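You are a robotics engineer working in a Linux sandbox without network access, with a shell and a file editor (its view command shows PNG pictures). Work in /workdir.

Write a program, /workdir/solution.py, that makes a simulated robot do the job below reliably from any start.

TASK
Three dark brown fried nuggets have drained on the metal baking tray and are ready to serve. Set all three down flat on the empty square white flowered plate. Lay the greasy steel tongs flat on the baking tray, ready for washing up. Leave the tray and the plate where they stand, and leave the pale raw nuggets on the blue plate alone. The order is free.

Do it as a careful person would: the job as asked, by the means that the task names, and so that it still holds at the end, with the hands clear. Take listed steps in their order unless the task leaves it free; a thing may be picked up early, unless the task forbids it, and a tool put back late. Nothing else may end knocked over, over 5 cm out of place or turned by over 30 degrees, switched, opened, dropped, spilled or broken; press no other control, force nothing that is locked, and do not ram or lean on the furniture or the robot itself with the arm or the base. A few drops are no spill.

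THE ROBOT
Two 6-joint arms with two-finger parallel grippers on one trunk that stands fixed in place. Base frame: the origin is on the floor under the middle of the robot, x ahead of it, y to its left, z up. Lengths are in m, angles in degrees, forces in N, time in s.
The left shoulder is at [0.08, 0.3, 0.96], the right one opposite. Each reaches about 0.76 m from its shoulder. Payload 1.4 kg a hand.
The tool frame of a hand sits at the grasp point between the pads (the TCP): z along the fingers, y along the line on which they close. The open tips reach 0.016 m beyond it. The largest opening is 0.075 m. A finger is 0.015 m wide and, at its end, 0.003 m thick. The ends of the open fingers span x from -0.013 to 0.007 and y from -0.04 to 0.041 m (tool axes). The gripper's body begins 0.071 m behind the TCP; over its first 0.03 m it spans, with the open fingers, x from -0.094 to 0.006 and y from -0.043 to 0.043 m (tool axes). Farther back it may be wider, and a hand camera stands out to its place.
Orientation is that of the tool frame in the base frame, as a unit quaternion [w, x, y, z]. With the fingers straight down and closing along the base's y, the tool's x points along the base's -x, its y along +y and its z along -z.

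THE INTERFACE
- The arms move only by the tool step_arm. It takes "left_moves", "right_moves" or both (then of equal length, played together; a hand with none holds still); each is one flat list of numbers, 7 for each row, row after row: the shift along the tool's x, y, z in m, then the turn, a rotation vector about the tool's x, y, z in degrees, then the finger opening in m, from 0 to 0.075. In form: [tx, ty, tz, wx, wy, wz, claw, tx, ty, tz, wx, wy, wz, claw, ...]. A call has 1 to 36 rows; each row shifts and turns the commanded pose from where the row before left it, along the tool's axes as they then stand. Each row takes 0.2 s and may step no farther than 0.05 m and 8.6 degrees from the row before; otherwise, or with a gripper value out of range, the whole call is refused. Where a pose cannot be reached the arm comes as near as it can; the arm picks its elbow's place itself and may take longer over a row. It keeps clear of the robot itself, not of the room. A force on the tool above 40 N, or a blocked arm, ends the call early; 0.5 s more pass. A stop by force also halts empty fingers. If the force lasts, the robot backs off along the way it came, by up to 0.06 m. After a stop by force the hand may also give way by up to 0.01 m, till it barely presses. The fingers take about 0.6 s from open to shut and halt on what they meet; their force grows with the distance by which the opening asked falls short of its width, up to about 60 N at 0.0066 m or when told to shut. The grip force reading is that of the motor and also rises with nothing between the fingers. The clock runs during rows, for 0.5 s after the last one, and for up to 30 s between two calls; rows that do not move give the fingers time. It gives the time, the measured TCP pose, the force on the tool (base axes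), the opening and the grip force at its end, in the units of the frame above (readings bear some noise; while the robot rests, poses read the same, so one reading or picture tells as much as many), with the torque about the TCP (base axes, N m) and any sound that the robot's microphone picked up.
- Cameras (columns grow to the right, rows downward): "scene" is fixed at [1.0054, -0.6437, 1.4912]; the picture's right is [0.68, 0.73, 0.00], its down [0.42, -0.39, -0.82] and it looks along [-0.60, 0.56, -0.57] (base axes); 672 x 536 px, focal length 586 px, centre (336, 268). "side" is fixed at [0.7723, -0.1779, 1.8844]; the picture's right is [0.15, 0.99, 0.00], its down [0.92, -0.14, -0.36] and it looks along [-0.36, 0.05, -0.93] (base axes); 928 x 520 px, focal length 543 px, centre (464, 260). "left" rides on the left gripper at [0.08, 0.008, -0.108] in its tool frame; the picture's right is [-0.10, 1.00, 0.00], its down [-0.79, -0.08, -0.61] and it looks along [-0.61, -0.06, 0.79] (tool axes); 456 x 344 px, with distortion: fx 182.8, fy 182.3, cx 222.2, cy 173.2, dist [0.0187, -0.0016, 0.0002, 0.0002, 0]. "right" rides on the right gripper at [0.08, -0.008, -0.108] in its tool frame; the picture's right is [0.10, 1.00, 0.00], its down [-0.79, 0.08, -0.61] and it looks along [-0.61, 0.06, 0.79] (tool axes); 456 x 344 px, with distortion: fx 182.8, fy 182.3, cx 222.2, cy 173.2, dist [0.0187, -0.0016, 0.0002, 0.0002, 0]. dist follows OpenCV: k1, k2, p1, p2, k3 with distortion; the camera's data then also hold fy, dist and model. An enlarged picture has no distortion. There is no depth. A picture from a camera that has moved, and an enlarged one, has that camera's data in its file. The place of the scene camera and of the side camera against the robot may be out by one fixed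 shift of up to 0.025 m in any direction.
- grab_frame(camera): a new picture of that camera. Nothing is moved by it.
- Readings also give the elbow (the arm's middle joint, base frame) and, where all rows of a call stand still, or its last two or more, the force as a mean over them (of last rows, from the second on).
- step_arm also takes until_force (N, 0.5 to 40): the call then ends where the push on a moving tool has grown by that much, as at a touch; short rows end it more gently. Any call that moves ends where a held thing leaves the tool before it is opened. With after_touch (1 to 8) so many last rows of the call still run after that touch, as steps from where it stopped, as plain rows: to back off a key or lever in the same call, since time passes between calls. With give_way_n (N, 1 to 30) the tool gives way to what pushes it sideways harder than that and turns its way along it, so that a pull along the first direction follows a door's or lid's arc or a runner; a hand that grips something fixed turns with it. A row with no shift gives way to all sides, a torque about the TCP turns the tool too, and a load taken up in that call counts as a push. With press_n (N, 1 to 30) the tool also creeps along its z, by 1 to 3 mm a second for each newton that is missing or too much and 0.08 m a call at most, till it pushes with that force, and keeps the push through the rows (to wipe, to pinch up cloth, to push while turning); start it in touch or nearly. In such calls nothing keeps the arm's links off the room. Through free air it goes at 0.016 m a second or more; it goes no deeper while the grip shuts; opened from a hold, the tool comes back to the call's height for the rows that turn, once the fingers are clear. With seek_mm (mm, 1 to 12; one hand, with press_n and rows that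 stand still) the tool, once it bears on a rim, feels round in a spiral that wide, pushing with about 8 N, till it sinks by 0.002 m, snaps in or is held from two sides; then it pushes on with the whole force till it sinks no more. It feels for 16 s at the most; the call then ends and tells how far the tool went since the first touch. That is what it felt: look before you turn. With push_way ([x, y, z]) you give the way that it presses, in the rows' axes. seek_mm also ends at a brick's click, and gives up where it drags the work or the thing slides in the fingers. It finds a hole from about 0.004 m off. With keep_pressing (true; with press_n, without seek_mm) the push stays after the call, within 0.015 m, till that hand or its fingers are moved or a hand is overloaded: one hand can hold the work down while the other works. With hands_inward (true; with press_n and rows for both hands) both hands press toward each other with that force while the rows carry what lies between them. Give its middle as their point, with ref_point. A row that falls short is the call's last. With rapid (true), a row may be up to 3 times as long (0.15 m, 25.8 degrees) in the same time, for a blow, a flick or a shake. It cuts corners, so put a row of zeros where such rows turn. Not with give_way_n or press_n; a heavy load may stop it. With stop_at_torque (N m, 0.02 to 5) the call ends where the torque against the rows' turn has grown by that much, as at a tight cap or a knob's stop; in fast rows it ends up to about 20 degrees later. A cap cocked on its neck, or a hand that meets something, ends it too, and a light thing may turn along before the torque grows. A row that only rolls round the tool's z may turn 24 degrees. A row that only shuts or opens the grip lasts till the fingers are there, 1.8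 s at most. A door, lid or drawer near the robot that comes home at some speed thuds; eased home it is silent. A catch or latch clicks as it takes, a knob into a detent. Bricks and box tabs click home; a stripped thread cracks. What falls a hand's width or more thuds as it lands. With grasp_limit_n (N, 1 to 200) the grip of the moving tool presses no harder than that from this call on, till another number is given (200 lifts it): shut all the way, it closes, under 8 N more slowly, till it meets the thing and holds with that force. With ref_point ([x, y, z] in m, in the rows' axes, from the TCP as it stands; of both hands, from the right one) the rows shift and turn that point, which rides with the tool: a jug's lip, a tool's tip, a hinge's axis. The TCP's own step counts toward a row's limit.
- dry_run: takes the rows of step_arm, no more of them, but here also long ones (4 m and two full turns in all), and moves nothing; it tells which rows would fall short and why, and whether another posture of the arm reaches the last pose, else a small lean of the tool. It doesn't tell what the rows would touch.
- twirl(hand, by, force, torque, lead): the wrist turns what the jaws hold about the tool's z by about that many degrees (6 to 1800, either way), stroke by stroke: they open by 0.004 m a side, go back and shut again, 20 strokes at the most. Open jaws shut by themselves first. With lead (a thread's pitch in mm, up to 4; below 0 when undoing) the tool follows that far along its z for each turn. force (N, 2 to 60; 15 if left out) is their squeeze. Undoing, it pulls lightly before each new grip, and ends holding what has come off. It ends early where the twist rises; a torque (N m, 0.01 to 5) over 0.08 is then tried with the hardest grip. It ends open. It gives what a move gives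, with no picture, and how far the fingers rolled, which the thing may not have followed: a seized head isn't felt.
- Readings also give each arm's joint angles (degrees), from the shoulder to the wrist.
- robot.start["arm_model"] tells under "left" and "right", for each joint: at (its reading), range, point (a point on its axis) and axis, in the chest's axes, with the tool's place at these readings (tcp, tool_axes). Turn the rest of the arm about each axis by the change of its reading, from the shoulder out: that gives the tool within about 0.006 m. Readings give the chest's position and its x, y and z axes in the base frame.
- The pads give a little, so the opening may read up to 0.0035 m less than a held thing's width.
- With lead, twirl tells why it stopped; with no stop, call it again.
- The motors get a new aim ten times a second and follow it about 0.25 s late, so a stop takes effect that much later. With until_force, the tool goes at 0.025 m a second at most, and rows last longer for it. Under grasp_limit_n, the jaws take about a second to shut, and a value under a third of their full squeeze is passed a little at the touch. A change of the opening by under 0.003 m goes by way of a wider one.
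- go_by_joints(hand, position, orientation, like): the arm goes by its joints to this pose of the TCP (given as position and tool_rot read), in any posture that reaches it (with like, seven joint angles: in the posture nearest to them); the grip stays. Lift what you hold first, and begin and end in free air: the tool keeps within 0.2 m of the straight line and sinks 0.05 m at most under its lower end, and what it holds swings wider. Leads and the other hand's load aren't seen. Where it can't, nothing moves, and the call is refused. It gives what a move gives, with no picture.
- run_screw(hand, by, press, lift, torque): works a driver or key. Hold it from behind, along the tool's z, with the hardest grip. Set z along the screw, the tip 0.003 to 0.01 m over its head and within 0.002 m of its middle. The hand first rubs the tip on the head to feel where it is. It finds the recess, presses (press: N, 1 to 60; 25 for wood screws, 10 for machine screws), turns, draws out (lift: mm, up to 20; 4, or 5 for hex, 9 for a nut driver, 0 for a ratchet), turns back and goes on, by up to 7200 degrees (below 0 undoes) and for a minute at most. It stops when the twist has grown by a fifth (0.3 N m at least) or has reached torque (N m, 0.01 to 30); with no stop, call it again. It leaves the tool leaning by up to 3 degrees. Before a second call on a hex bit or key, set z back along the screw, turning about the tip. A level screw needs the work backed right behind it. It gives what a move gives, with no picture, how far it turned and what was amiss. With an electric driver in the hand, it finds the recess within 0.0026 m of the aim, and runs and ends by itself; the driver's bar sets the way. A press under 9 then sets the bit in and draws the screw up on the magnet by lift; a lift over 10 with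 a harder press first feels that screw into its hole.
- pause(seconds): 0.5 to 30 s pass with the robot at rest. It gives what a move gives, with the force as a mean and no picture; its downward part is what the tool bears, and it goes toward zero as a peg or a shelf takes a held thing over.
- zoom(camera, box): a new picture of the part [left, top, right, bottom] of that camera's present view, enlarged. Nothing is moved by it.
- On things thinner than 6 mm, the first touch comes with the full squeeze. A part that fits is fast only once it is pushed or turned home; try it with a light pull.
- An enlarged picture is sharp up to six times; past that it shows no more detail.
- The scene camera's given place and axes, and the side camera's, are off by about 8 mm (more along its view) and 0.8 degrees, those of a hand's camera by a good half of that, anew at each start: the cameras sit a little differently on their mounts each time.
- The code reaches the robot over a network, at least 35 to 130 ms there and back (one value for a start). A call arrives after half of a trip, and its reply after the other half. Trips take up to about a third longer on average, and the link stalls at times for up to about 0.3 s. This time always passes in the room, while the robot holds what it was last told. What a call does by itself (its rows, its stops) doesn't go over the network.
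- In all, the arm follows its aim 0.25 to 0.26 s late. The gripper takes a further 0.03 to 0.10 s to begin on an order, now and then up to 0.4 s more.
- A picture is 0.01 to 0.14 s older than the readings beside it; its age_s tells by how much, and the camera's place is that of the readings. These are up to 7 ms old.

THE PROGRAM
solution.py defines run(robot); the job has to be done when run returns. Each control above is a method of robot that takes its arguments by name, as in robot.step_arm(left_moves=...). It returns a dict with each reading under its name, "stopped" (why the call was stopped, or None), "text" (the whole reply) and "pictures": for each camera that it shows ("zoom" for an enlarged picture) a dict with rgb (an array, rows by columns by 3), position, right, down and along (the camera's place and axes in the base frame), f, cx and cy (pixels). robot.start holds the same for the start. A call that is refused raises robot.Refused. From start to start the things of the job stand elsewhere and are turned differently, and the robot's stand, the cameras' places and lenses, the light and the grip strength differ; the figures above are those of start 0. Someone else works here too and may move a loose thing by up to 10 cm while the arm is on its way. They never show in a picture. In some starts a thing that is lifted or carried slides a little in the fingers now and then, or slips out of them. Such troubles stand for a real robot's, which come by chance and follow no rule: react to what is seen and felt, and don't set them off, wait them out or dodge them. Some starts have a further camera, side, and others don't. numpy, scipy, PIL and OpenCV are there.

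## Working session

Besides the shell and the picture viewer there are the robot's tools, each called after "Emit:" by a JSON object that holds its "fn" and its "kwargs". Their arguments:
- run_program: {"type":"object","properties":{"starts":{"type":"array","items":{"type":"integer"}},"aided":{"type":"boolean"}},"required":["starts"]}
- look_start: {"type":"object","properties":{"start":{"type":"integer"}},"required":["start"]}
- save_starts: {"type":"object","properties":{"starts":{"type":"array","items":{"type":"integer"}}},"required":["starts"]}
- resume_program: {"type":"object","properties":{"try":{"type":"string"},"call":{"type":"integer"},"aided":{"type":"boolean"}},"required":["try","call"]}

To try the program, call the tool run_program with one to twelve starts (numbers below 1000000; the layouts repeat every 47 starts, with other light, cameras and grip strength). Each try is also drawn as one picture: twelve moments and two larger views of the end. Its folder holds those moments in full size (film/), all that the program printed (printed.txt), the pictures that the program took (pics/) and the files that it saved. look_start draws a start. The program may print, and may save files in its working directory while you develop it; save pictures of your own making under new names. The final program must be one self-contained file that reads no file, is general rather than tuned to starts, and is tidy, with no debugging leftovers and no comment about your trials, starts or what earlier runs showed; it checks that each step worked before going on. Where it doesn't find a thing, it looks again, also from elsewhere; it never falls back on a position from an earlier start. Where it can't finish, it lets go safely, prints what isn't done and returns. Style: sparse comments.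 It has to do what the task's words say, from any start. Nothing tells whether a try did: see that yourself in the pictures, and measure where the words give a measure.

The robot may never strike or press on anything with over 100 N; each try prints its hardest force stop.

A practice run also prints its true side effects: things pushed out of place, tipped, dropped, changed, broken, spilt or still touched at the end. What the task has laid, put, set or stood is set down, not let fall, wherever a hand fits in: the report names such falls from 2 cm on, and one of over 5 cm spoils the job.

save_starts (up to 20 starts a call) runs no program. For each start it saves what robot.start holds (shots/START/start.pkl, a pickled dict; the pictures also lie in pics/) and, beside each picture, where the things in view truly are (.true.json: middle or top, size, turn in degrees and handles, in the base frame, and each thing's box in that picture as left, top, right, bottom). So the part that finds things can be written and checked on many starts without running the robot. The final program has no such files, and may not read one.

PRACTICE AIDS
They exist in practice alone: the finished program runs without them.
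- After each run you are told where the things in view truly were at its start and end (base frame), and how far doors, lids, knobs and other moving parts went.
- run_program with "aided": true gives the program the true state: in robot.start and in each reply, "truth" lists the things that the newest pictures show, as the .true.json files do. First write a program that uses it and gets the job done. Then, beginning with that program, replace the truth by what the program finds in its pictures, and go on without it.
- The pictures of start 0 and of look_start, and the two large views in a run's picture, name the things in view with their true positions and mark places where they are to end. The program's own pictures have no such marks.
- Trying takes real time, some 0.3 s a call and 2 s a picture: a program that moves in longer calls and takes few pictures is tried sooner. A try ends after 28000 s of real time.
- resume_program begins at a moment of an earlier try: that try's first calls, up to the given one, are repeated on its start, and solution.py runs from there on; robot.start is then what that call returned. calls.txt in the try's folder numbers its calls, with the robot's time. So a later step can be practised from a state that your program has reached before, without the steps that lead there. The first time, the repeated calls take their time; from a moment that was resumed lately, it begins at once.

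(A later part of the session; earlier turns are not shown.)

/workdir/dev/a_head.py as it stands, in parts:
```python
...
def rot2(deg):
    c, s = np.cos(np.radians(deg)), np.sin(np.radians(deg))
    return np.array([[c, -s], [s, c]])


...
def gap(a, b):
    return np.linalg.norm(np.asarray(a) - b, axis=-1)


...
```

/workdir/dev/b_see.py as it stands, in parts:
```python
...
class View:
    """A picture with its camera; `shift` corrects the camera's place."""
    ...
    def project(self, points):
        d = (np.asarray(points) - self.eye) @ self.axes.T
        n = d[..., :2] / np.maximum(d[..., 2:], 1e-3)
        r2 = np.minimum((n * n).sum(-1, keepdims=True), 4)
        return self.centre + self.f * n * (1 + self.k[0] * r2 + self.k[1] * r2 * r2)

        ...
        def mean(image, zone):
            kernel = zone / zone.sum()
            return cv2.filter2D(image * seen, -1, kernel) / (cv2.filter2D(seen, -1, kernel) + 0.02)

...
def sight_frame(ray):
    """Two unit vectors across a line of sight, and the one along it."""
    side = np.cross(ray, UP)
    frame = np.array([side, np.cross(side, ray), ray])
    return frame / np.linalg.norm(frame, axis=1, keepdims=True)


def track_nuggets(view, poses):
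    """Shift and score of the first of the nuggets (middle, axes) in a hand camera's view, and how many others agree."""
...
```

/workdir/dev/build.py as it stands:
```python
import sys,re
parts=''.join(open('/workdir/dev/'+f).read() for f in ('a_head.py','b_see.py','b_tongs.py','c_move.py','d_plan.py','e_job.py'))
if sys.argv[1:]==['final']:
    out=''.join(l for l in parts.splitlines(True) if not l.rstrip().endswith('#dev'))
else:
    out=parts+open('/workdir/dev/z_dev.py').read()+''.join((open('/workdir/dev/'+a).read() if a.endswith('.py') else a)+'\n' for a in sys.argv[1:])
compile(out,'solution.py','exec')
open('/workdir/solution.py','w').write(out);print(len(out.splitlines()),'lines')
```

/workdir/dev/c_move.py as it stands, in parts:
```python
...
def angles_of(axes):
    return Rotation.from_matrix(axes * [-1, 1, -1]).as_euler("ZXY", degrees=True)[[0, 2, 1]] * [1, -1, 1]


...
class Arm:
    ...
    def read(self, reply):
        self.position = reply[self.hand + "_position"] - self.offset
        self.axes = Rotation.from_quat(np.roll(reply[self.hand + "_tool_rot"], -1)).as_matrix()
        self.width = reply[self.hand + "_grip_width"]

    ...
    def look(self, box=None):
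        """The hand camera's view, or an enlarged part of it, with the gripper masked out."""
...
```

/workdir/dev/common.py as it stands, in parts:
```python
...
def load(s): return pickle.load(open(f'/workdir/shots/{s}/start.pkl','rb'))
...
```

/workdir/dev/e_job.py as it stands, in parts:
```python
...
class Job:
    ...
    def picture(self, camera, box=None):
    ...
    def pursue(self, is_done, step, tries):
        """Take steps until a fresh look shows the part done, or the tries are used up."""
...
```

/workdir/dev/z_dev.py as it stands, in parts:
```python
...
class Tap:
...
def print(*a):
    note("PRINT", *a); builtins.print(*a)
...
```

```bash
cd /workdir/dev; R="027_*" python3 sumry.py; grep -B22 -A8 "STOPPED stopped" ../runs/027_start1069/log.txt | cut -c1-200; grep -B12 -A8 "STOPPED stopped" ../runs/027_start38/log.txt | cut -c1-200
```

```text
027_start1069 
   @7 Pr2.1(97,40,-4) s[6,-0,-5]0.85 d[1,-11,-2] w47 U56 W49 W55 W57 W65 W56 W57 W57 W57 w47 O58 L18 
   @48 Pr2.0(83,28,-4) s[2,-5,7]0.94 s[1,-6,2]0.94 d[-0,2,-7] w46 U61 W57 W62 W60 W63 W66 W63 W60 w45 O60 L19 
   @87 Pr2.9(72,40,-8) s[1,7,-2]0.95 d[0,-6,-9] w49 U60 W53 W59 W59 W71 <<the right hand was stopped: stopped in row 3 (right hand): the held thing left the tool; t>> 
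   @113 
   Tside 0.53/0.61 m-228 Pl4.2(-1,46,0) i[-2,12]-2/0.37 Pl4.3(-4,46,0) h[-1,1]-0/0.43 d[110,-15,6] w8 w8 E47:11 k90 k63 k99 k108 k80 k23 k17 k16 k53 k92 k36 k54 w8 L17 
   Tside 0.73/0.62 m19 
   @194 <<Done: the nuggets are on the plate and the tongs on the tray.>> END cpu 34.505
027_start38 
   @7 Pr3.0(82,44,-8) s[-5,1,3]0.93 d[-10,-9,-6] w46 U57 W46 W56 W59 W64 W58 W58 W54 w44 O47 L18 
   @48 Pr3.0(76,44,-4) s[-2,-7,2]0.94 d[-8,2,-6] w47 U61 W53 W63 W62 W67 W61 W63 W60 w47 O60 L19 
   @87 Pr6.3(57,44,-12) s[-2,-1,2]0.90 d[-6,0,-12] w52 U62 W52 W60 <<the right hand was stopped: stopped in row 3 (right hand): the held thing left the tool; t>> 
   @116 Pr5.4(-20,40,12) s[-0,-6,-3]0.72 d[-17,21,-10] w0 <<the fingers did not get hold of the nugget>> 
   @136 Pr3.8(29,48,16) s[7,2,-8]0.95 s[-1,-1,-1]0.95 d[-16,0,-13] w35 U54 W35 W41 w35 O41 L7 
   @169 
   Tside 0.53/0.70 m-228 Pl25.3(12,49,-12) i[4,-3]-2/0.50 Pl26.4(14,52,-8) h[-0,1]-0/0.50 d[103,62,-8] w15 w15 E95:88 k18 k78 k82 k80 k66 k59 still[-5,-22]0.47/0.64 anew[-7,-22]0.53 W18 W100 W83 W82 L11 <<the tray has shifted>> 
   Tside 0.53/0.64 m-227 Pl20.3(5,49,-12) i[-4,-3]-2/0.53 Pl16.4(11,49,-12) h[-1,-1]-1/0.54 d[115,41,-10] w15 w15 E75:60 k100 k100 k96 k91 k79 k93 k92 k95 k91 k86 k84 w15 L12 
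   Tside 0.62/0.63 m30 
   @315 <<Done: the nuggets are on the plate and the tongs on the tray.>> END cpu 59.704
027_start40 
   @7 Pr2.0(-72,44,4) s[-9,2,-3]0.90 s[1,0,2]0.83 d[-7,2,-5] w48 U58 W53 W57 W56 W66 W60 W63 W62 still[1,0]0.50/0.69 w48 O62 L19 
   @44 Pr2.8(85,28,-4) s[-5,10,1]0.94 s[-0,0,1]0.95 d[-1,2,-4] w47 U61 W54 W62 W61 W65 W63 W60 W60 w47 O60 L19 
   @83 Pr3.7(81,40,-12) s[2,4,-3]0.92 d[-2,-5,-8] w49 U60 W48 W54 W56 W69 W58 W54 still[0,0]0.50/0.68 w47 O54 L18 
   @119 
   Tside 0.59/0.62 m-167 Pl13.8(1,49,-8) i[-4,13]-1/0.46 Pl21.7(5,52,-8) h[4,-1]-0/0.42 d[128,4,-10] w7 w7 E25:1 k59 k76 k66 k69 k53 k46 k6 k62 k97 still[-26,-13]0.43/0.57 anew[-27,-11]0.47 W32 W87 W98 W86 W88 W86 L10 <<the tray has shifted>> 
   Tside 0.60/0.61 m-198 Pl22.6(1,52,-8) i[-5,4]0/0.51 Pl26.9(1,52,-12) h[4,-5]-1/0.55 d[121,2,-12] w7 w7 E58:38 k66 k36 k99 k84 k34 k33 k30 k40 k96 k81 k70 k69 w7 L12 
   Tside 0.66/0.66 m29 
   @277 <<Done: the nuggets are on the plate and the tongs on the tray.>> END cpu 51.812
027_start5 
   @7 Pr2.0(100,40,-4) s[7,18,-9]0.86 s[-1,3,0]0.81 d[-1,-11,0] w47 U58 W50 W57 W59 W63 W61 W61 W59 W57 w48 O57 L18 
   @51 Pr1.6(86,36,-4) s[2,-10,7]0.96 s[2,-2,-1]0.96 d[-6,1,-4] w46 U60 W55 W61 W60 W61 W63 W68 W63 W63 w46 O63 L19 
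   @92 Pr3.4(72,40,-8) s[1,5,-0]0.96 d[-5,-6,-5] w50 U57 W52 W62 W60 W65 W63 w50 O64 L19 
   @124 
   Tside 0.59/0.55 m-196 Pl2.3(-4,43,0) i[-2,15]1/0.60 Pl2.7(-3,43,0) h[0,-1]-1/0.53 d[79,-9,-13] w10 w10 E294:88 k0 W35 W48 L9 <<the tongs have slid in the fingers>> 
   Tside 0.60/0.55 m-201 Pl2.8(-5,43,0) i[4,3]0/0.61 Pl2.7(-5,43,0) h[2,-1]0/0.59 d[83,-10,-13] w9 w9 E312:83 k98 k95 k96 k90 k87 k89 k78 k94 k90 w9 L13 
   Tside 0.70/0.65 m30 
   @227 <<Done: the nuggets are on the plate and the tongs on the tray.>> END cpu 50.056
[79 98s] still [ 0.    -0.001] 0.454 0.564 yaw 0.342
[79 98s] width 0.045
[80 98s]   spy over true - read TCP [-0.7  0.3 -5.1] yaw -136.0 tilt 2 z [0.96, 0.992]
[81 100s]   settled 0 [ 0.65   1.055 -0.801] [ 0.338  0.065 -0.504] aim [-0.548 -4.019 -3.304]
[82 100s]   spy laid true - read TCP [-0.8  0.1 -5.3] yaw -137.0 tilt 1 z [0.919, 0.949]
[87 111s] view [] side Thing(xy=array([ 0.59 , -0.116]), yaw=0.0802297004167084, score=0.5643914937973022, lift=0.0)
[87 111s] SCENE tray [ 0.59  -0.116] 0.08 0.564 plate [ 0.598 -0.396] 0.581 0.563 offset [array([ 0.009, -0.012,  0.   ]), array([ 0.009, -0.012,  0.003])]
[87 111s]    nuggets on plate frame [(array([-0.014,  0.261]), -84, 0.92), (array([ 0.025, -0.041]), 11, 0.91), (array([-0.042,  0.005]), 49, 0.88)]
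[87 111s]    true [(array([ 0.026, -0.04 ]), 0.935, 178.0, 0), (array([-0.041,  0.007]), 0.934, -137.0, 0), (array([-0.015,  0.26 ]), 0.933, -90.0, 0)]
[87 111s] PLAN right 2.941 pick [ 0.579 -0.138  0.942] [71.697 40.    -8.   ] skew -24 place [ 0.626 -0.352  0.943] [20. 40. -8.] grip at 0.003
[90 121s]   settled 1 [-0.207  0.332  0.85 ] [-0.242 -0.116  0.136] aim [0.293 1.332 7.85 ]
[91 121s] seen [ 0.001  0.007 -0.002] 0.95 0
[92 123s]   settled 0 [ 0.592  0.069 -1.919] [-0.327 -0.149 -0.102] aim [0.086 1.665 8.701]
[95 127s]   settled 1 [ 0.227 -0.297 -6.307] [ 0.226 -0.469  0.799] aim [ 1.533 -1.461 -7.132]
[96 127s]   spy down true - read TCP [ 0.5 -6.4 -9.2] yaw -90.0 tilt 0 z [0.918, 0.948]
[97 130s] width 0.049
[98 132s]   settled 0 [ 1.628 -0.667 -3.5  ] [-0.176 -0.151 -0.159] aim [0. 0. 0.]
[99 132s]   spy up true - read TCP [-0.1 -8.1 -8.2] yaw -91.0 tilt 2 z [0.96, 0.993]
[101 134s]   spy way true - read TCP [-1.2 -7.1 -8.7] yaw -99.0 tilt 3 z [0.953, 0.986]
[103 135s]   spy way true - read TCP [-1.8 -6.  -9.4] yaw -108.0 tilt 2 z [0.959, 0.991]
[105 136s]   spy way true - read TCP [-3.2 -5.  -9.4] yaw -117.0 tilt 2 z [0.959, 0.991]
[107 137s]   spy way true - read TCP [-3.9 -5.  -9.2] yaw -125.0 tilt 1 z [0.971, 1.003]
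[108 138s]   STOPPED stopped in row 3 (right hand): the held thing left the tool; the commanded pose is now the measured one []
[111 145s] PRINT Setback: the right hand was stopped: stopped in row 3 (right hand): the held thing left the tool; the commanded pose is now the measured one
[113 149s] view [] side Thing(xy=array([ 0.59 , -0.116]), yaw=0.2007295692560308, score=0.5644177198410034, lift=0.0)
[113 149s] SCENE tray [ 0.59  -0.116] 0.201 0.564 plate [ 0.598 -0.396] 0.588 0.558 offset [array([ 0.01 , -0.005,  0.   ]), array([ 0.009, -0.009,  0.002])]
[113 149s]    nuggets on plate frame [(array([0.012, 0.036]), -25, 0.91), (array([-0.044,  0.004]), 48, 0.91), (array([ 0.025, -0.041]), 11, 0.91)]
[113 149s]    true [(array([ 0.026, -0.04 ]), 0.935, 178.0, 0), (array([-0.043,  0.006]), 0.934, -138.0, 0), (array([0.013, 0.036]), 0.931, 159.0, 171)]
[114 149s] view [] side Thing(xy=array([ 0.59 , -0.116]), yaw=0.15589428151358709, score=0.5664729475975037, lift=0.0)
[115 149s] TONGS side rough 0.53 [0.18  0.314] 178.628 0.606 margin [-0.156 -0.228  0.203  0.409]
[115 149s] PLAN left 4.18 pick [0.657 0.202 0.931] [-1.372 46.     0.   ] skew 0 place [ 0.492 -0.081  0.935] [-23.844  46.      0.   ] grip at 0.112
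[87 106s]    true [(array([-0.018, -0.049]), 0.935, -165.0, 0), (array([0.01 , 0.057]), 0.934, -170.0, 0), (array([-0.015,  0.26 ]), 0.933, -90.0, 0)]
[87 106s] PLAN right 6.28 pick [ 0.651 -0.142  0.944] [ 56.873  44.    -12.   ] skew -40 place [ 0.61  -0.378  0.945] [ 50.  44. -12.] grip at 0.002
[92 119s]   settled 3 [-0.79  -0.294  1.339] [-0.184  0.348 -0.087] aim [-0.47   3.618 -4.483]
[93 119s] seen [-0.002 -0.001  0.002] 0.904 0
[98 125s]   settled 3 [ 0.834 -0.02  -5.26 ] [-0.013 -0.462  0.296] aim [ 1.275 -1.154  3.716]
[101 128s]   settled 1 [-1.88  -0.183 -3.624] [ 0.231 -0.347  0.249] aim [ -1.651   0.56  -12.   ]
[102 128s]   spy down true - read TCP [ -5.7   0.1 -11.8] yaw -90.0 tilt 0 z [0.918, 0.948]
[103 132s] width 0.052
[104 134s]   settled 0 [ 1.718  0.628 -3.2  ] [-0.347  0.071  0.003] aim [0. 0. 0.]
[105 134s]   spy up true - read TCP [ -2.4  -5.2 -10.6] yaw -99.0 tilt 0 z [0.962, 0.993]
[107 135s]   spy way true - read TCP [ -4.6  -1.7 -10.9] yaw -101.0 tilt 2 z [0.952, 0.985]
[109 136s]   spy way true - read TCP [ -4.   -1.8 -11.3] yaw -102.0 tilt 0 z [0.96, 0.99]
[110 138s]   STOPPED stopped in row 3 (right hand): the held thing left the tool; the commanded pose is now the measured one []
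[113 144s] PRINT Setback: the right hand was stopped: stopped in row 3 (right hand): the held thing left the tool; the commanded pose is now the measured one
[115 150s] view [] side Thing(xy=array([ 0.665, -0.12 ]), yaw=0.03920515211102385, score=0.6391682028770447, lift=0.0)
[116 150s] view [] scene Thing(xy=array([ 0.658, -0.125]), yaw=-0.2846224950384072, score=0.4410979449748993, lift=0.0)
[116 150s] SCENE tray [ 0.665 -0.12 ] 0.039 0.639 plate [ 0.67  -0.399] 0.484 0.675 offset [array([-0.009, -0.008,  0.   ]), array([-0.008, -0.007,  0.006])]
[116 150s]    nuggets on plate frame [(array([-0.017, -0.048]), 26, 0.9), (array([0.01 , 0.055]), 13, 0.86), (array([-0.026,  0.069]), 12, 0.82)]
[116 150s]    true [(array([-0.018, -0.049]), 0.935, -165.0, 0), (array([0.01 , 0.057]), 0.934, -170.0, 0), (array([-0.031,  0.087]), 0.944, -137.0, 65)]
[116 150s] PLAN right 5.413 pick [ 0.639 -0.33   0.946] [-19.639  40.     12.   ] skew -32 place [ 0.611 -0.38   0.946] [ 0. 40. 12.] grip at -0.004
[120 161s]   settled 2 [-0.588  0.693 -1.235] [-0.012 -0.121 -0.173] aim [-0.776  3.686 10.231]
```

```bash
cd /workdir/dev; grep -A60 "provoked" ../runs/027_start40/log.txt | cut -c1-170 | head -50; grep -A40 "provoked" ../runs/027_start38/log.txt | cut -c1-170 | head -32
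```

```text
[148 188s] provoked 0.007
[149 188s] marks 25.42 0.586
[150 190s]   stretch [-4.213 -2.282 -9.537] [-0.405 -6.826 13.794]
[151 190s] still [0.001 0.001] 0.581 0.575 yaw 0.003
[152 190s] marks 25.42 0.763
[153 192s]   stretch [-4.319  1.127 -8.306] [-4.724 -5.699  5.488]
[154 192s] still [0.001 0.001] 0.588 0.575 yaw 0.006
[155 192s] marks 25.42 0.657
[156 193s]   stretch [-5.325 -0.264 -8.075] [-10.049  -5.963  -2.586]
[157 193s] still [0.001 0.001] 0.58 0.575 yaw 0.016
[158 193s] marks 25.42 0.693
[159 195s]   stretch [-4.631 -0.455 -7.143] [-14.68   -6.417  -9.73 ]
[160 195s] still [0.    0.001] 0.559 0.575 yaw -0.011
[161 195s] marks 25.42 0.534
[162 196s]   stretch [-6.638 -2.346 -4.712] [-21.317  -8.763 -14.441]
[163 196s] still [0.001 0.001] 0.534 0.575 yaw 0.012
[164 196s] marks 25.42 0.457
[165 198s]   stretch [ 1.156  2.563 -1.58 ] [-20.161  -6.2   -16.022]
[166 198s] still [ 0.001 -0.   ] 0.497 0.575 yaw 0.11
[167 198s] marks 25.42 0.056
[168 200s]   stretch [0.95  1.872 2.951] [-19.211  -4.328 -13.071]
[169 200s] still [0.001 0.001] 0.499 0.575 yaw 0.012
[170 200s] marks 25.42 0.619
[171 201s]   stretch [-4.056 -4.519  3.682] [-23.268  -8.846  -9.389]
[172 201s] still [-0.003 -0.001] 0.501 0.575 yaw -0.367
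[173 201s] marks 25.42 0.969
[174 203s]   stretch [ 1.037 -1.81   4.414] [-22.23  -10.656  -4.975]
[175 203s] still [-0.026 -0.013] 0.429 0.575 yaw -4.215
[175 203s] anew [-0.027 -0.011] 0.468
[178 207s]   spy way true - read TCP [121.2 -41.4 -15.3] yaw 154.0 tilt 8 z [0.932, 0.986]
[180 210s]   settled 2 [-2.   0.8  0.1] [ 0.111 -0.109 -0.039] aim [ 9.37  -1.856 33.525]
[182 211s]   spy way true - read TCP [123.9 -29.1   5.8] yaw 162.0 tilt 9 z [0.987, 1.046]
[184 212s]   spy way true - read TCP [125.6 -18.5   7.7] yaw 166.0 tilt 10 z [0.998, 1.065]
[186 214s]   spy way true - read TCP [126.6  -8.4   4.4] yaw 171.0 tilt 9 z [0.986, 1.043]
[188 215s]   spy way true - read TCP [127.3   1.4   5. ] yaw 176.0 tilt 9 z [0.988, 1.045]
[190 216s]   spy way true - read TCP [127.4  13.8   5.7] yaw -179.0 tilt 9 z [0.986, 1.044]
[190 216s]   settled 0 [ 0.138  1.249 -0.6  ] [ 0.07  -0.197 -0.146] aim [ 6.846  0.442 13.125]
[194 222s]   settled 2 [-0.862  0.749 -1.7  ] [ 0.088  0.815 -0.273] aim [-13.602   3.338 -12.   ]
[195 222s]   spy laid true - read TCP [128.4  13.3  -6.4] yaw 180.0 tilt 8 z [0.91, 0.949]
[197 227s] PRINT Setback: the tray has shifted
[200 233s] view [] side Thing(xy=array([ 0.569, -0.2  ]), yaw=-5.472507424279472, score=0.5933101773262024, lift=0.0)
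[201 233s] TONGS side rough 0.60 [0.209 0.28 ] -175.248 0.609 margin [-0.184 -0.198  0.231  0.344]
[201 233s] PLAN left 22.622 pick [0.669 0.048 0.933] [ 0.752 52.    -8.   ] skew -4 place [ 0.456 -0.144  0.937] [-29.473  52.     -8.   ] grip at 0.135
[206 249s]   settled 3 [-0.888  0.329  2.145] [ 0.183 -1.089  0.361] aim [-1.063 -3.512 -0.166]
[207 249s] inspect [-0.005  0.004] 0.037 0.513 [-0.     0.715 -1.822]
[207 249s] PLAN left 26.928 pick [0.669 0.048 0.934] [  0.788  52.    -12.   ] skew -4 place [ 0.456 -0.144  0.938] [-29.436  52.    -12.   ] grip at 0.135
[212 257s]   settled 3 [-0.004  0.144 -4.867] [ 0.266 -1.536  0.739] aim [ 0.485  0.977 -1.368]
[213 257s] hover [ 0.004 -0.005] -0.674 0.552 -0.006 [ 0.002 -0.526 -0.297]
[217 263s]   settled 2 [ 0.204 -0.111 -1.743] [0.041 0.083 0.107] aim [0.09  0.999 2.48 ]
[220 267s]   settled 1 [-2.988 -1.089 -9.61 ] [ 0.023 -1.204  0.064] aim [ -5.881  -2.591 -12.   ]
[199 271s] provoked 0.015
[200 271s] marks 94.905 0.18
[201 273s]   stretch [-1.722 -3.809 -5.974] [ 1.032 -7.283 14.839]
[202 273s] still [-0. -0.] 0.626 0.638 yaw 0.046
[203 273s] marks 94.905 0.78
[204 274s]   stretch [-3.283  0.587 -5.561] [-2.252 -6.696  9.278]
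[205 274s] still [-0. -0.] 0.626 0.638 yaw 0.063
[206 274s] marks 94.905 0.824
[207 276s]   stretch [-2.544  0.982 -5.648] [-4.796 -5.713  3.63 ]
[208 276s] still [-0. -0.] 0.619 0.638 yaw 0.066
[209 276s] marks 94.905 0.802
[210 277s]   stretch [-3.206 -1.722 -3.935] [-8.002 -7.435 -0.305]
[211 277s] still [-0.    -0.001] 0.598 0.638 yaw 0.011
[212 277s] marks 94.905 0.664
[213 279s]   stretch [ -5.867 -11.226  -0.022] [-13.868 -18.662  -0.328]
[214 279s] still [-0.    -0.001] 0.588 0.638 yaw 0.004
[215 279s] marks 94.905 0.588
[216 281s]   stretch [-1.528 -1.831  1.591] [-15.396 -20.492   1.263]
[217 281s] still [-0.005 -0.022] 0.466 0.638 yaw -5.462
[217 281s] anew [-0.007 -0.022] 0.534
[220 285s]   spy way true - read TCP [119.1 -12.3 -25. ] yaw -12.0 tilt 10 z [0.918, 0.985]
[223 289s]   settled 3 [ 0.5 -1.   0.7] [-0.244  0.001 -0.026] aim [ 6.404  0.708 32.563]
[225 290s]   spy way true - read TCP [119.9  -3.   -3.4] yaw -4.0 tilt 9 z [1.0, 1.052]
[227 291s]   spy way true - read TCP [119.7  12.4  -8.9] yaw 3.0 tilt 8 z [0.983, 1.019]
[229 292s]   spy way true - read TCP [117.1  27.2  -6.2] yaw 10.0 tilt 8 z [0.982, 1.026]
[229 292s]   settled 0 [-1.543  2.315  0.1  ] [ 0.08  -0.712 -0.07 ] aim [ 9.061 -0.677 13.863]
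[232 298s]   settled 2 [ 0.857  1.515 -1.9  ] [ 0.348  0.711 -0.264] aim [ -8.466   3.069 -12.   ]
[233 298s]   spy laid true - read TCP [117.5  29.4  -7.2] yaw 10.0 tilt 8 z [0.911, 0.949]
[235 302s] PRINT Setback: the tray has shifted
[238 307s] view [] side Thing(xy=array([ 0.658, -0.143]), yaw=-6.0976743111442895, score=0.5993012189865112, lift=0.0)
[239 307s] TONGS side rough 0.53 [0.107 0.269] 12.866 0.644 margin [-0.083 -0.227  0.137  0.329]
[239 307s] PLAN left 20.336 pick [0.662 0.083 0.935] [  4.866  49.    -12.   ] skew -8 place [ 0.538 -0.065  0.939] [-30.098  49.    -12.   ] grip at -0.135
```

```bash
cd /workdir/dev; cat > t22.py <<'EOF'
import pickle,numpy as np,cv2,sys
rows=[]
for d,lo,hi in (('027_start1069',49,60),('027_start1069',88,108),('027_start38',88,110)):
    K=[k for k in pickle.load(open(f'/workdir/runs/{d}/kept.pkl','rb')) if lo<=k['call']<=hi and k['tag'] in('down','up','way')]
    ims=[]
    for k in (K[0],K[1],K[-1]):
        im=cv2.resize(np.ascontiguousarray(k['pic']['rgb'][40:260,100:340]),None,fx=1.7,fy=1.7,interpolation=cv2.INTER_CUBIC);cv2.putText(im,'%s %d w%.1f'%(k['tag'],k['call'],k['width']*1000),(3,14),0,.5,(255,0,0),1);ims.append(im)
    print(d,[round(k['width']*1000,1) for k in K])
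    rows.append(np.hstack(ims))
cv2.imwrite('/workdir/view/a.png',np.vstack(rows)[...,::-1])
EOF
python3 t22.py; sed -n 96,112p ../runs/027_start1069/calls.txt | cut -c1-260
```

```text
96 126.8 s grab_frame
97 130.5 s step_arm
98 132.3 s step_arm
99 132.4 s grab_frame
100 133.6 s step_arm
101 133.6 s grab_frame
102 134.8 s step_arm
103 134.9 s grab_frame
104 136.1 s step_arm
105 136.1 s grab_frame
106 137.3 s step_arm
107 137.4 s grab_frame
108 138.4 s step_arm
109 140.8 s step_arm
110 142.8 s step_arm
111 144.8 s step_arm
112 149.3 s step_armTraceback (most recent call last):
  File "/workdir/dev/t22.py", line 6, in <module>
    for k in (K[0],K[1],K[-1]):
              ~^^^
IndexError: list index out of range
```

View /workdir/view/a.png

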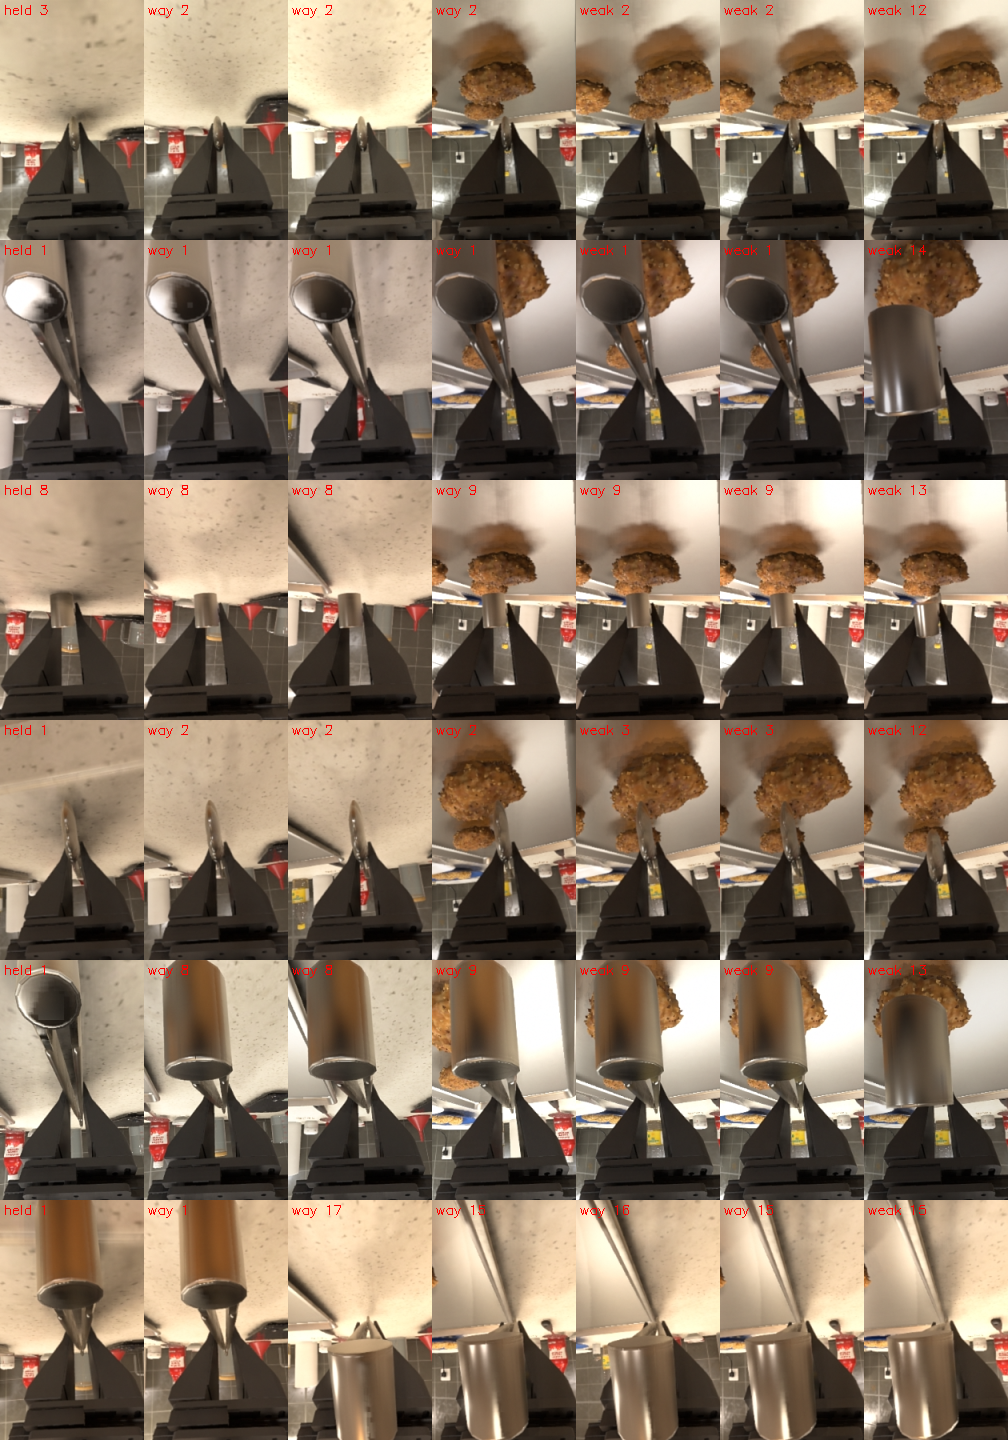

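```bash
cd /workdir/dev; sed -i "s/('027_start1069',49,60)/('027_start1069',49,80)/" t22.py; python3 t22.py
```

```text
027_start1069 [74.9, 46.1, 46.2, 46.2, 44.7, 44.7, 44.7, 44.7, 44.7]
027_start1069 [75.1, 47.9, 47.9, 47.9, 47.9, 47.9]
027_start38 [74.9, 52.5, 52.5, 52.5]
```

View /workdir/view/a.png

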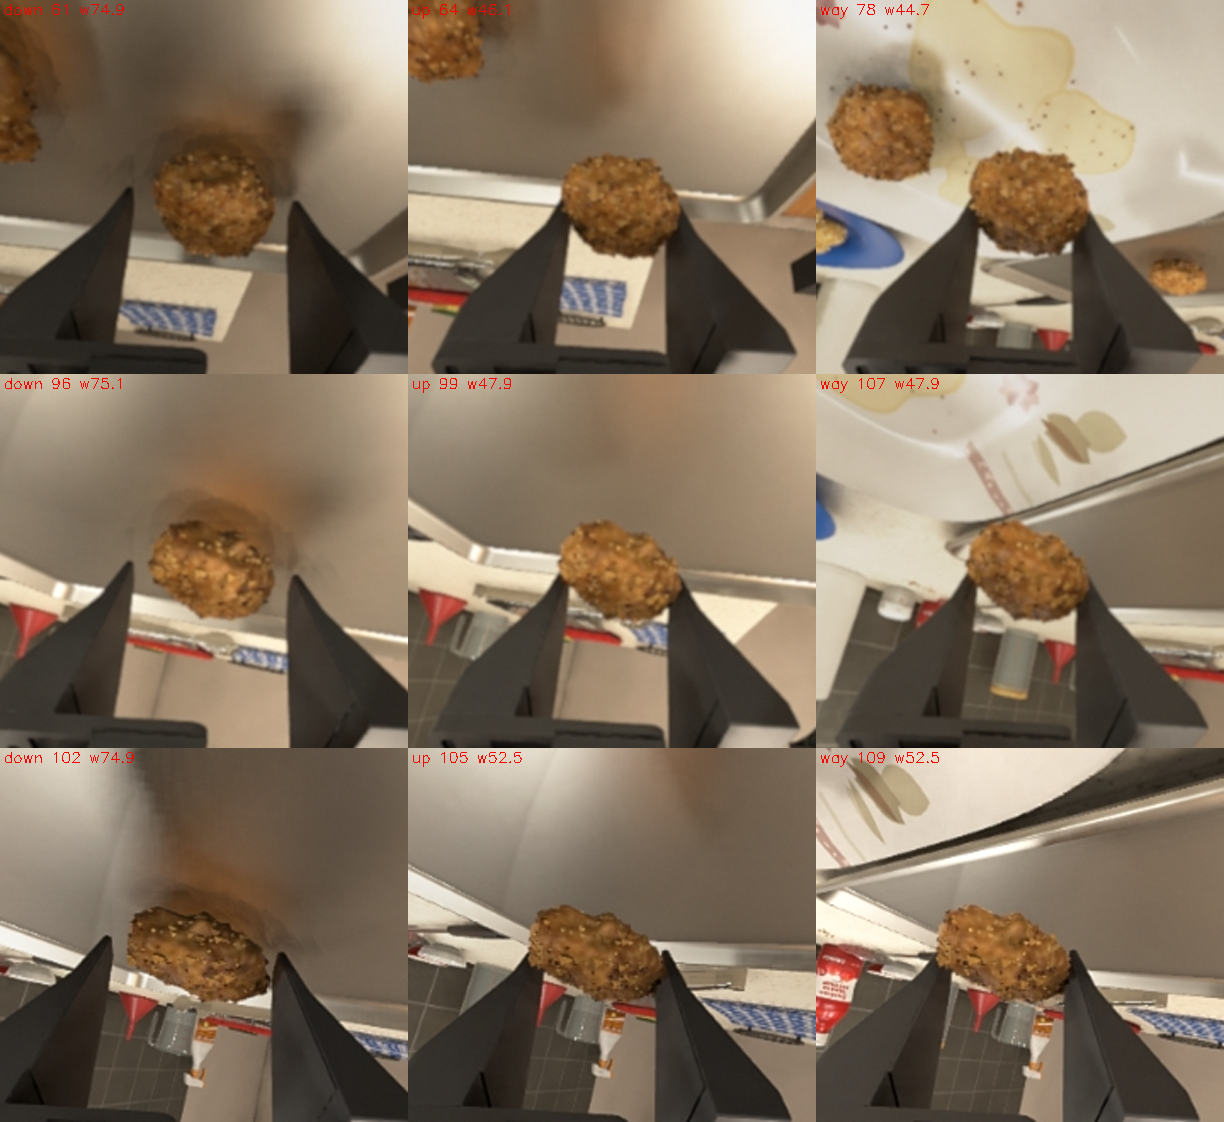

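```bash
cd /workdir/dev; cat > t23.py <<'EOF'
import pickle,glob,os,sys,numpy as np,cv2
exec(''.join(open(f).read() for f in ('a_head.py','b_see.py','b_tongs.py','c_move.py')))
np.set_printoptions(precision=1,suppress=True,linewidth=200)
def mk(k):
    v=View(k['pic'],k['shift']);v.clear=k['clear'];return v
A=[]
for d in sorted(sum([glob.glob(f'/workdir/runs/{g}') for g in os.environ['R'].split()],[])):
    if not os.path.exists(d+'/kept.pkl'): continue
    K=pickle.load(open(d+'/kept.pkl','rb'))
    for i,k in enumerate(K):
        if k['tag']!='down' or k['width']<.07 or not k['truth']: continue
        N=[t for t in k['truth'] if t['name']=='fried chicken nugget']
        N.sort(key=lambda t:gap(t['centre'],k['position']))
        if not N or gap(N[0]['centre'],k['position'])>.035: continue
        poses=[(np.array(t['centre']),Rotation.from_euler('z',t['yaw'],degrees=True).as_matrix()) for t in N]
        v=mk(k);s,sc,_=track_nuggets(v,poses)
        rel=poses[0][0]+s-k['position'];ang=angles_of(k['axes'])
        fr=sight_frame(poses[0][0]+s-v.eye)
        hv=np.r_[rel[:2]@rot2(ang[0]),rel[2]]
        low=-(.016*k['axes'][2,2])+.007*abs(k['axes'][2,0])+.04*abs(k['axes'][2,1])
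        tipgap=-(rel[2]-.016)-low
        A.append(np.r_[ang[1:],hv*1000,rel@k['axes']*1000,tipgap*1000,(poses[0][0]-k['position'])[2]*1000])
        print(d[14:].ljust(16),k['call'],ang.round(),'sc %.2f'%sc,'ahead/left/up',hv*1000,'tool',rel@k['axes']*1000,'low tip over floor %.1f'%(tipgap*1000),'true-read z %.1f'%A[-1][-1])
A=np.array(A);print(len(A),A.mean(0),A.std(0))
EOF
R="017_* 018_* 025_* 027_*" python3 t23.py
```

```text
017_start10      19 [88. 41. -1.] sc 0.85 ahead/left/up [-3.3  1.8 -0.5] tool [ 2.8  1.8 -1.8] low tip over floor -1.0 true-read z 3.4
017_start10      60 [83. 37. -1.] sc 0.92 ahead/left/up [ 0.   0.8 -2.8] tool [1.6 0.8 2.3] low tip over floor 1.3 true-read z -0.9
017_start10      101 [69. 40. -8.] sc 0.95 ahead/left/up [-1.6 -1.2 -5. ] tool [ 4.6 -0.5  2.9] low tip over floor -1.3 true-read z -4.0
017_start3       18 [88. 41. -1.] sc 0.84 ahead/left/up [-1.8  1.6 -1.3] tool [ 2.2  1.6 -0.2] low tip over floor 0.1 true-read z 0.0
017_start3       55 [81. 29. -4.] sc 0.93 ahead/left/up [-2.5 -1.4 -4.5] tool [ 4.5 -1.1  2.8] low tip over floor 0.2 true-read z -4.9
017_start3       93 [76. 41. -8.] sc 0.95 ahead/left/up [-0.3 -0.9 -8. ] tool [5.4 0.3 5.9] low tip over floor 1.6 true-read z -6.7
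017_start4       17 [89. 40. -0.] sc 0.88 ahead/left/up [-9.8  6.2 -4.7] tool [10.5  6.2 -2.8] low tip over floor 3.8 true-read z -2.7
017_start4       61 [78. 37. -5.] sc 0.96 ahead/left/up [-5.1  3.6 -4.6] tool [6.7 3.9 0.4] low tip over floor 0.5 true-read z -7.2
017_start4       102 [66. 41. -8.] sc 0.93 ahead/left/up [-0.6  0.2 -7.5] tool [5.3 1.2 5.2] low tip over floor 1.3 true-read z -10.5
017_start5       19 [95. 41. -4.] sc 0.86 ahead/left/up [-0.6  1.7 -3.4] tool [2.6 1.9 2.1] low tip over floor 0.0 true-read z 0.9
017_start5       58 [79. 41. -1.] sc 0.91 ahead/left/up [ 2.1  2.2 -3.6] tool [0.7 2.3 4.1] low tip over floor 2.4 true-read z -2.0
017_start5       94 [66. 41. -8.] sc 0.93 ahead/left/up [-0.5  0.5 -6.9] tool [4.8 1.5 4.8] low tip over floor 0.7 true-read z -5.0
017_start6       20 [91. 41. -4.] sc 0.78 ahead/left/up [-1.3 -3.4 -6.1] tool [ 5.1 -3.   3.9] low tip over floor 2.8 true-read z -2.2
017_start6       60 [89. 41. -4.] sc 0.91 ahead/left/up [-3.3 -3.6 -8.5] tool [ 8.2 -2.9  4.5] low tip over floor 4.8 true-read z -2.8
017_start6       107 [74. 41. -9.] sc 0.92 ahead/left/up [ -2.4  -2.2 -10.6] tool [ 8.9 -0.6  6.5] low tip over floor 4.2 true-read z -3.7
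017_start8       20 [90. 41. -1.] sc 0.83 ahead/left/up [-10.7  -3.9  -4.9] tool [11.3 -3.9 -3.3] low tip over floor 3.6 true-read z 0.1
017_start8       60 [84. 41. -0.] sc 0.91 ahead/left/up [ 2.4 -3.2 -6.6] tool [ 2.5 -3.2  6.6] low tip over floor 5.9 true-read z 0.0
017_start8       97 [79. 41. -8.] sc 0.94 ahead/left/up [ -1.4  -5.2 -12.3] tool [ 9.5 -3.5  8.8] low tip over floor 6.4 true-read z -4.3
025_start86      20 [82. 44. -7.] sc 0.84 ahead/left/up [-2.6 -0.2 -3.8] tool [4.5 0.3 0.9] low tip over floor -1.6 true-read z -2.5
025_start86      69 [-81.  49.   5.] sc 0.65 ahead/left/up [ -9.9 -10.7  -3. ] tool [  8.  -10.9  -6.1] low tip over floor -0.3 true-read z -8.6
025_start86      101 [ 6. 45.  1.] sc 0.58 ahead/left/up [ 4.9  0.7 -5.1] tool [0.1 0.6 7.1] low tip over floor 4.4 true-read z 0.7
025_start86      142 [-53.  53.  12.] sc 0.74 ahead/left/up [ 2.4 -1.7 -7. ] tool [ 3.8 -3.1  5.8] low tip over floor -0.4 true-read z -23.0
025_start86      177 [69. 45. -1.] sc 0.84 ahead/left/up [-3.7  0.  -0.8] tool [ 3.2  0.  -2. ] low tip over floor 0.2 true-read z 1.5
025_start974     21 [91. 41. -0.] sc 0.86 ahead/left/up [ 0.5  0.7 -1. ] tool [0.3 0.7 1.1] low tip over floor 0.0 true-read z 5.3
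025_start974     66 [85. 37. -5.] sc 0.93 ahead/left/up [-2.2  2.6 -3.5] tool [3.7 2.9 1.3] low tip over floor -0.6 true-read z 0.4
025_start974     104 [64. 41. -8.] sc 0.92 ahead/left/up [ 4.2  2.9 -6.3] tool [0.6 3.8 7.1] low tip over floor -0.0 true-read z 0.7
027_start1069    16 [97. 41. -4.] sc 0.75 ahead/left/up [-11.    4.   -2.8] tool [10.   4.2 -5.2] low tip over floor -0.7 true-read z -1.5
027_start1069    61 [83. 29. -4.] sc 0.94 ahead/left/up [ 0.7  0.5 -4.6] tool [1.5 0.9 4.4] low tip over floor 0.1 true-read z -7.2
027_start1069    96 [71. 40. -9.] sc 0.96 ahead/left/up [-0.8 -2.  -7.2] tool [ 5.4 -0.8  5.1] low tip over floor 0.5 true-read z -9.2
027_start38      18 [82. 44. -8.] sc 0.89 ahead/left/up [-10.9   4.5  -2.3] tool [ 8.9  4.8 -6.5] low tip over floor -3.7 true-read z -6.0
027_start38      59 [76. 44. -4.] sc 0.90 ahead/left/up [-4.9  1.5 -1.6] tool [ 4.5  1.6 -2.3] low tip over floor -1.8 true-read z -5.6
027_start38      102 [ 57.  44. -12.] sc 0.90 ahead/left/up [-3.4  2.1 -6.9] tool [6.8 3.6 2.2] low tip over floor -1.5 true-read z -11.8
027_start38      130 [-20.  41.  12.] sc 0.79 ahead/left/up [-21.7  11.6  -4.8] tool [20.9 10.4 -9. ] low tip over floor -3.7 true-read z -9.7
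027_start38      151 [29. 49. 15.] sc 0.74 ahead/left/up [ 40.9  17.9 -17.1] tool [-10.6  12.8  44.8] low tip over floor 7.4 true-read z -12.8
027_start40      19 [-72.  45.   5.] sc 0.76 ahead/left/up [-1.1 -2.6 -5.2] tool [ 4.2 -3.   2.8] low tip over floor 1.5 true-read z -5.4
027_start40      56 [85. 28. -4.] sc 0.94 ahead/left/up [-0.4 -0.5 -5.1] tool [ 2.8 -0.1  4.3] low tip over floor 0.9 true-read z -4.3
027_start40      93 [ 81.  41. -12.] sc 0.92 ahead/left/up [ -0.2  -0.6 -10.8] tool [7.1 1.7 8. ] low tip over floor 2.2 true-read z -7.7
027_start5       21 [100.  41.  -5.] sc 0.81 ahead/left/up [-1.2 -0.4 -4.2] tool [ 3.6 -0.1  2.4] low tip over floor 0.3 true-read z 0.1
027_start5       64 [86. 36. -4.] sc 0.94 ahead/left/up [ 1.1  1.5 -4.9] tool [2.  1.9 4.5] low tip over floor 0.9 true-read z -3.6
027_start5       102 [72. 41. -8.] sc 0.96 ahead/left/up [-1.1 -0.5 -6.7] tool [5.2 0.5 4.4] low tip over floor 0.5 true-read z -5.1
40 [40.8 -3.  -1.5  0.6 -5.4  4.8  0.9  3.2  1.  -4.2] [4.8 6.1 8.4 4.4 3.2 4.6 3.9 7.9 2.5 5.1]
```

```bash
cd /workdir/dev; cat > p4.py <<'EOF'
def PROBE(robot):
    job = Job(robot)
    global spy
    def spy(tag, arm):
        if tag not in ("down", "up", "over"): return
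        Tap.tag = tag; arm.look()
        for cam in ("scene", "side"):
            v = View(robot.start["pictures"][cam], job.mounts[cam]); u = v.project(arm.position); h = np.array(v.clear.shape[::-1]) / 12
            job.picture(cam, [int(x) for x in (*(u - h), *(u + h))]); Tap.kept[-1]["tag"] = tag + "_" + cam
            Tap.kept[-1].update(position=arm.position + arm.offset, axes=arm.axes, width=arm.width)
    job.pursue(job.nuggets_served, job.serve_next, 3)
EOF
python3 build.py p4.py
```

```text
1463 lines
```

Emit:
{"fn": "run_program", "kwargs": {"starts": [1069,5], "aided": true}}

```text
start 1069: the program ran to its end; ended at 149 s after 105 calls; force stops 0; side effects: none; picture: runs/028_start1069/film.png
truly, at the start (base frame, m): fried chicken nugget middle [0.49, -0.18, 0.934], turned -90.0 degrees; nugget plate top [0.605, -0.41, 0.919], turned -90.0 degrees; fried chicken nugget middle [0.51, -0.08, 0.933], turned -90.0 degrees; fried chicken nugget middle [0.59, -0.15, 0.933], turned -90.0 degrees; tongs middle [0.778, 0.173, 0.928], turned 179.0 degrees; baking sheet top [0.6, -0.13, 0.918], turned 0.0 degrees; tea towel middle [0.599, 0.41, 0.917]; square flowered plate middle [0.605, -0.41, 0.929], turned -90.0 degrees; baking tray middle [0.6, -0.13, 0.923], turned 0.0 degrees; kitchen scale tare button middle [0.769, 0.275, 0.933], slid to -0.0 (shut 0.0, open 0.002); left cupboard door middle [0.522, 0.145, 0.513], turned to 0.0 degrees (shut 0.0, open 108.0); right cupboard door middle [0.522, -0.311, 0.513], turned to 0.0 degrees (shut 0.0, open 108.0)
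truly, at the end (base frame, m): fried chicken nugget middle [0.627, -0.447, 0.935], turned -176.0 degrees; nugget plate top [0.606, -0.41, 0.919], turned -90.0 degrees; fried chicken nugget middle [0.567, -0.399, 0.934], turned -132.0 degrees; fried chicken nugget middle [0.598, -0.23, 0.936], turned -149.0 degrees; tongs middle [0.778, 0.173, 0.928], turned 179.0 degrees; baking sheet top [0.6, -0.13, 0.918], turned 0.0 degrees; square flowered plate middle [0.606, -0.41, 0.929], turned -90.0 degrees; tea towel middle [0.599, 0.41, 0.917]
truly, parts that move: kitchen scale tare button slides from 0 (shut) to 2 (open) mm: -0 at the start, -0 to -0 on the way, -0 at the end; left cupboard door turns from 0 (shut) to 108 (open) degrees: 0 at the start, 0 to 0 on the way, 0 at the end; right cupboard door turns from 0 (shut) to 108 (open) degrees: 0 at the start, 0 to 0 on the way, 0 at the end
Setback: the right hand was stopped: stopped in row 3 (right hand): the held thing left the tool; the commanded pose is now the measured one

start 5: the program ran to its end; ended at 156 s after 117 calls; force stops 0; side effects: none; picture: runs/028_start5/film.png
truly, at the start (base frame, m): fried chicken nugget middle [0.49, -0.13, 0.934], turned -90.0 degrees; nugget plate top [0.605, -0.36, 0.919], turned -90.0 degrees; fried chicken nugget middle [0.51, -0.03, 0.933], turned -90.0 degrees; fried chicken nugget middle [0.59, -0.1, 0.933], turned -90.0 degrees; tongs middle [0.623, 0.19, 0.928], turned 177.0 degrees; baking sheet top [0.6, -0.08, 0.918], turned 0.0 degrees; square flowered plate middle [0.605, -0.36, 0.929], turned -90.0 degrees; tea towel middle [0.599, 0.46, 0.917]; baking tray middle [0.6, -0.08, 0.923], turned 0.0 degrees; right cupboard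 door middle [0.522, -0.261, 0.513], turned to 0.0 degrees (shut 0.0, open 108.0); left cupboard door middle [0.522, 0.195, 0.513], turned to 0.0 degrees (shut 0.0, open 108.0)
truly, at the end (base frame, m): fried chicken nugget middle [0.644, -0.392, 0.935], turned -173.0 degrees; nugget plate top [0.605, -0.36, 0.919], turned -90.0 degrees; fried chicken nugget middle [0.619, -0.317, 0.934], turned -146.0 degrees; fried chicken nugget middle [0.557, -0.38, 0.934], turned -135.0 degrees; tongs middle [0.623, 0.19, 0.928], turned 177.0 degrees; baking sheet top [0.6, -0.08, 0.918], turned 0.0 degrees; tea towel middle [0.599, 0.46, 0.917]; square flowered plate middle [0.605, -0.36, 0.929], turned -90.0 degrees
truly, parts that move: right cupboard door turns from 0 (shut) to 108 (open) degrees: 0 at the start, 0 to 0 on the way, 0 at the end; left cupboard door turns from 0 (shut) to 108 (open) degrees: 0 at the start, 0 to 0 on the way, 0 at the end; kitchen scale tare button slides from 0 (shut) to 2 (open) mm: -0 at the start, -0 to -0 on the way, -0 at the end
```

```bash
cd /workdir/dev; cat > t24.py <<'EOF'
import pickle,numpy as np,cv2,sys,glob,os
rows=[]
for d in sorted(glob.glob('/workdir/runs/'+os.environ['R'])):
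    K=pickle.load(open(d+'/kept.pkl','rb'))
    for tag in sys.argv[1:]:
        ims=[]
        for k in [k for k in K if k['tag']==tag][:3]:
            im=cv2.resize(np.ascontiguousarray(k['pic']['rgb']),(450,340),interpolation=cv2.INTER_AREA);cv2.putText(im,'%s %d'%(k['tag'],k['call']),(3,14),0,.5,(255,0,0),1);ims.append(im)
        ims+=[ims[0]*0]*(3-len(ims));rows.append(np.hstack(ims))
cv2.imwrite('/workdir/view/a.png',np.vstack(rows)[...,::-1])
EOF
R="028_*" python3 t24.py down_scene up_scene
```

```text
(no output)
```

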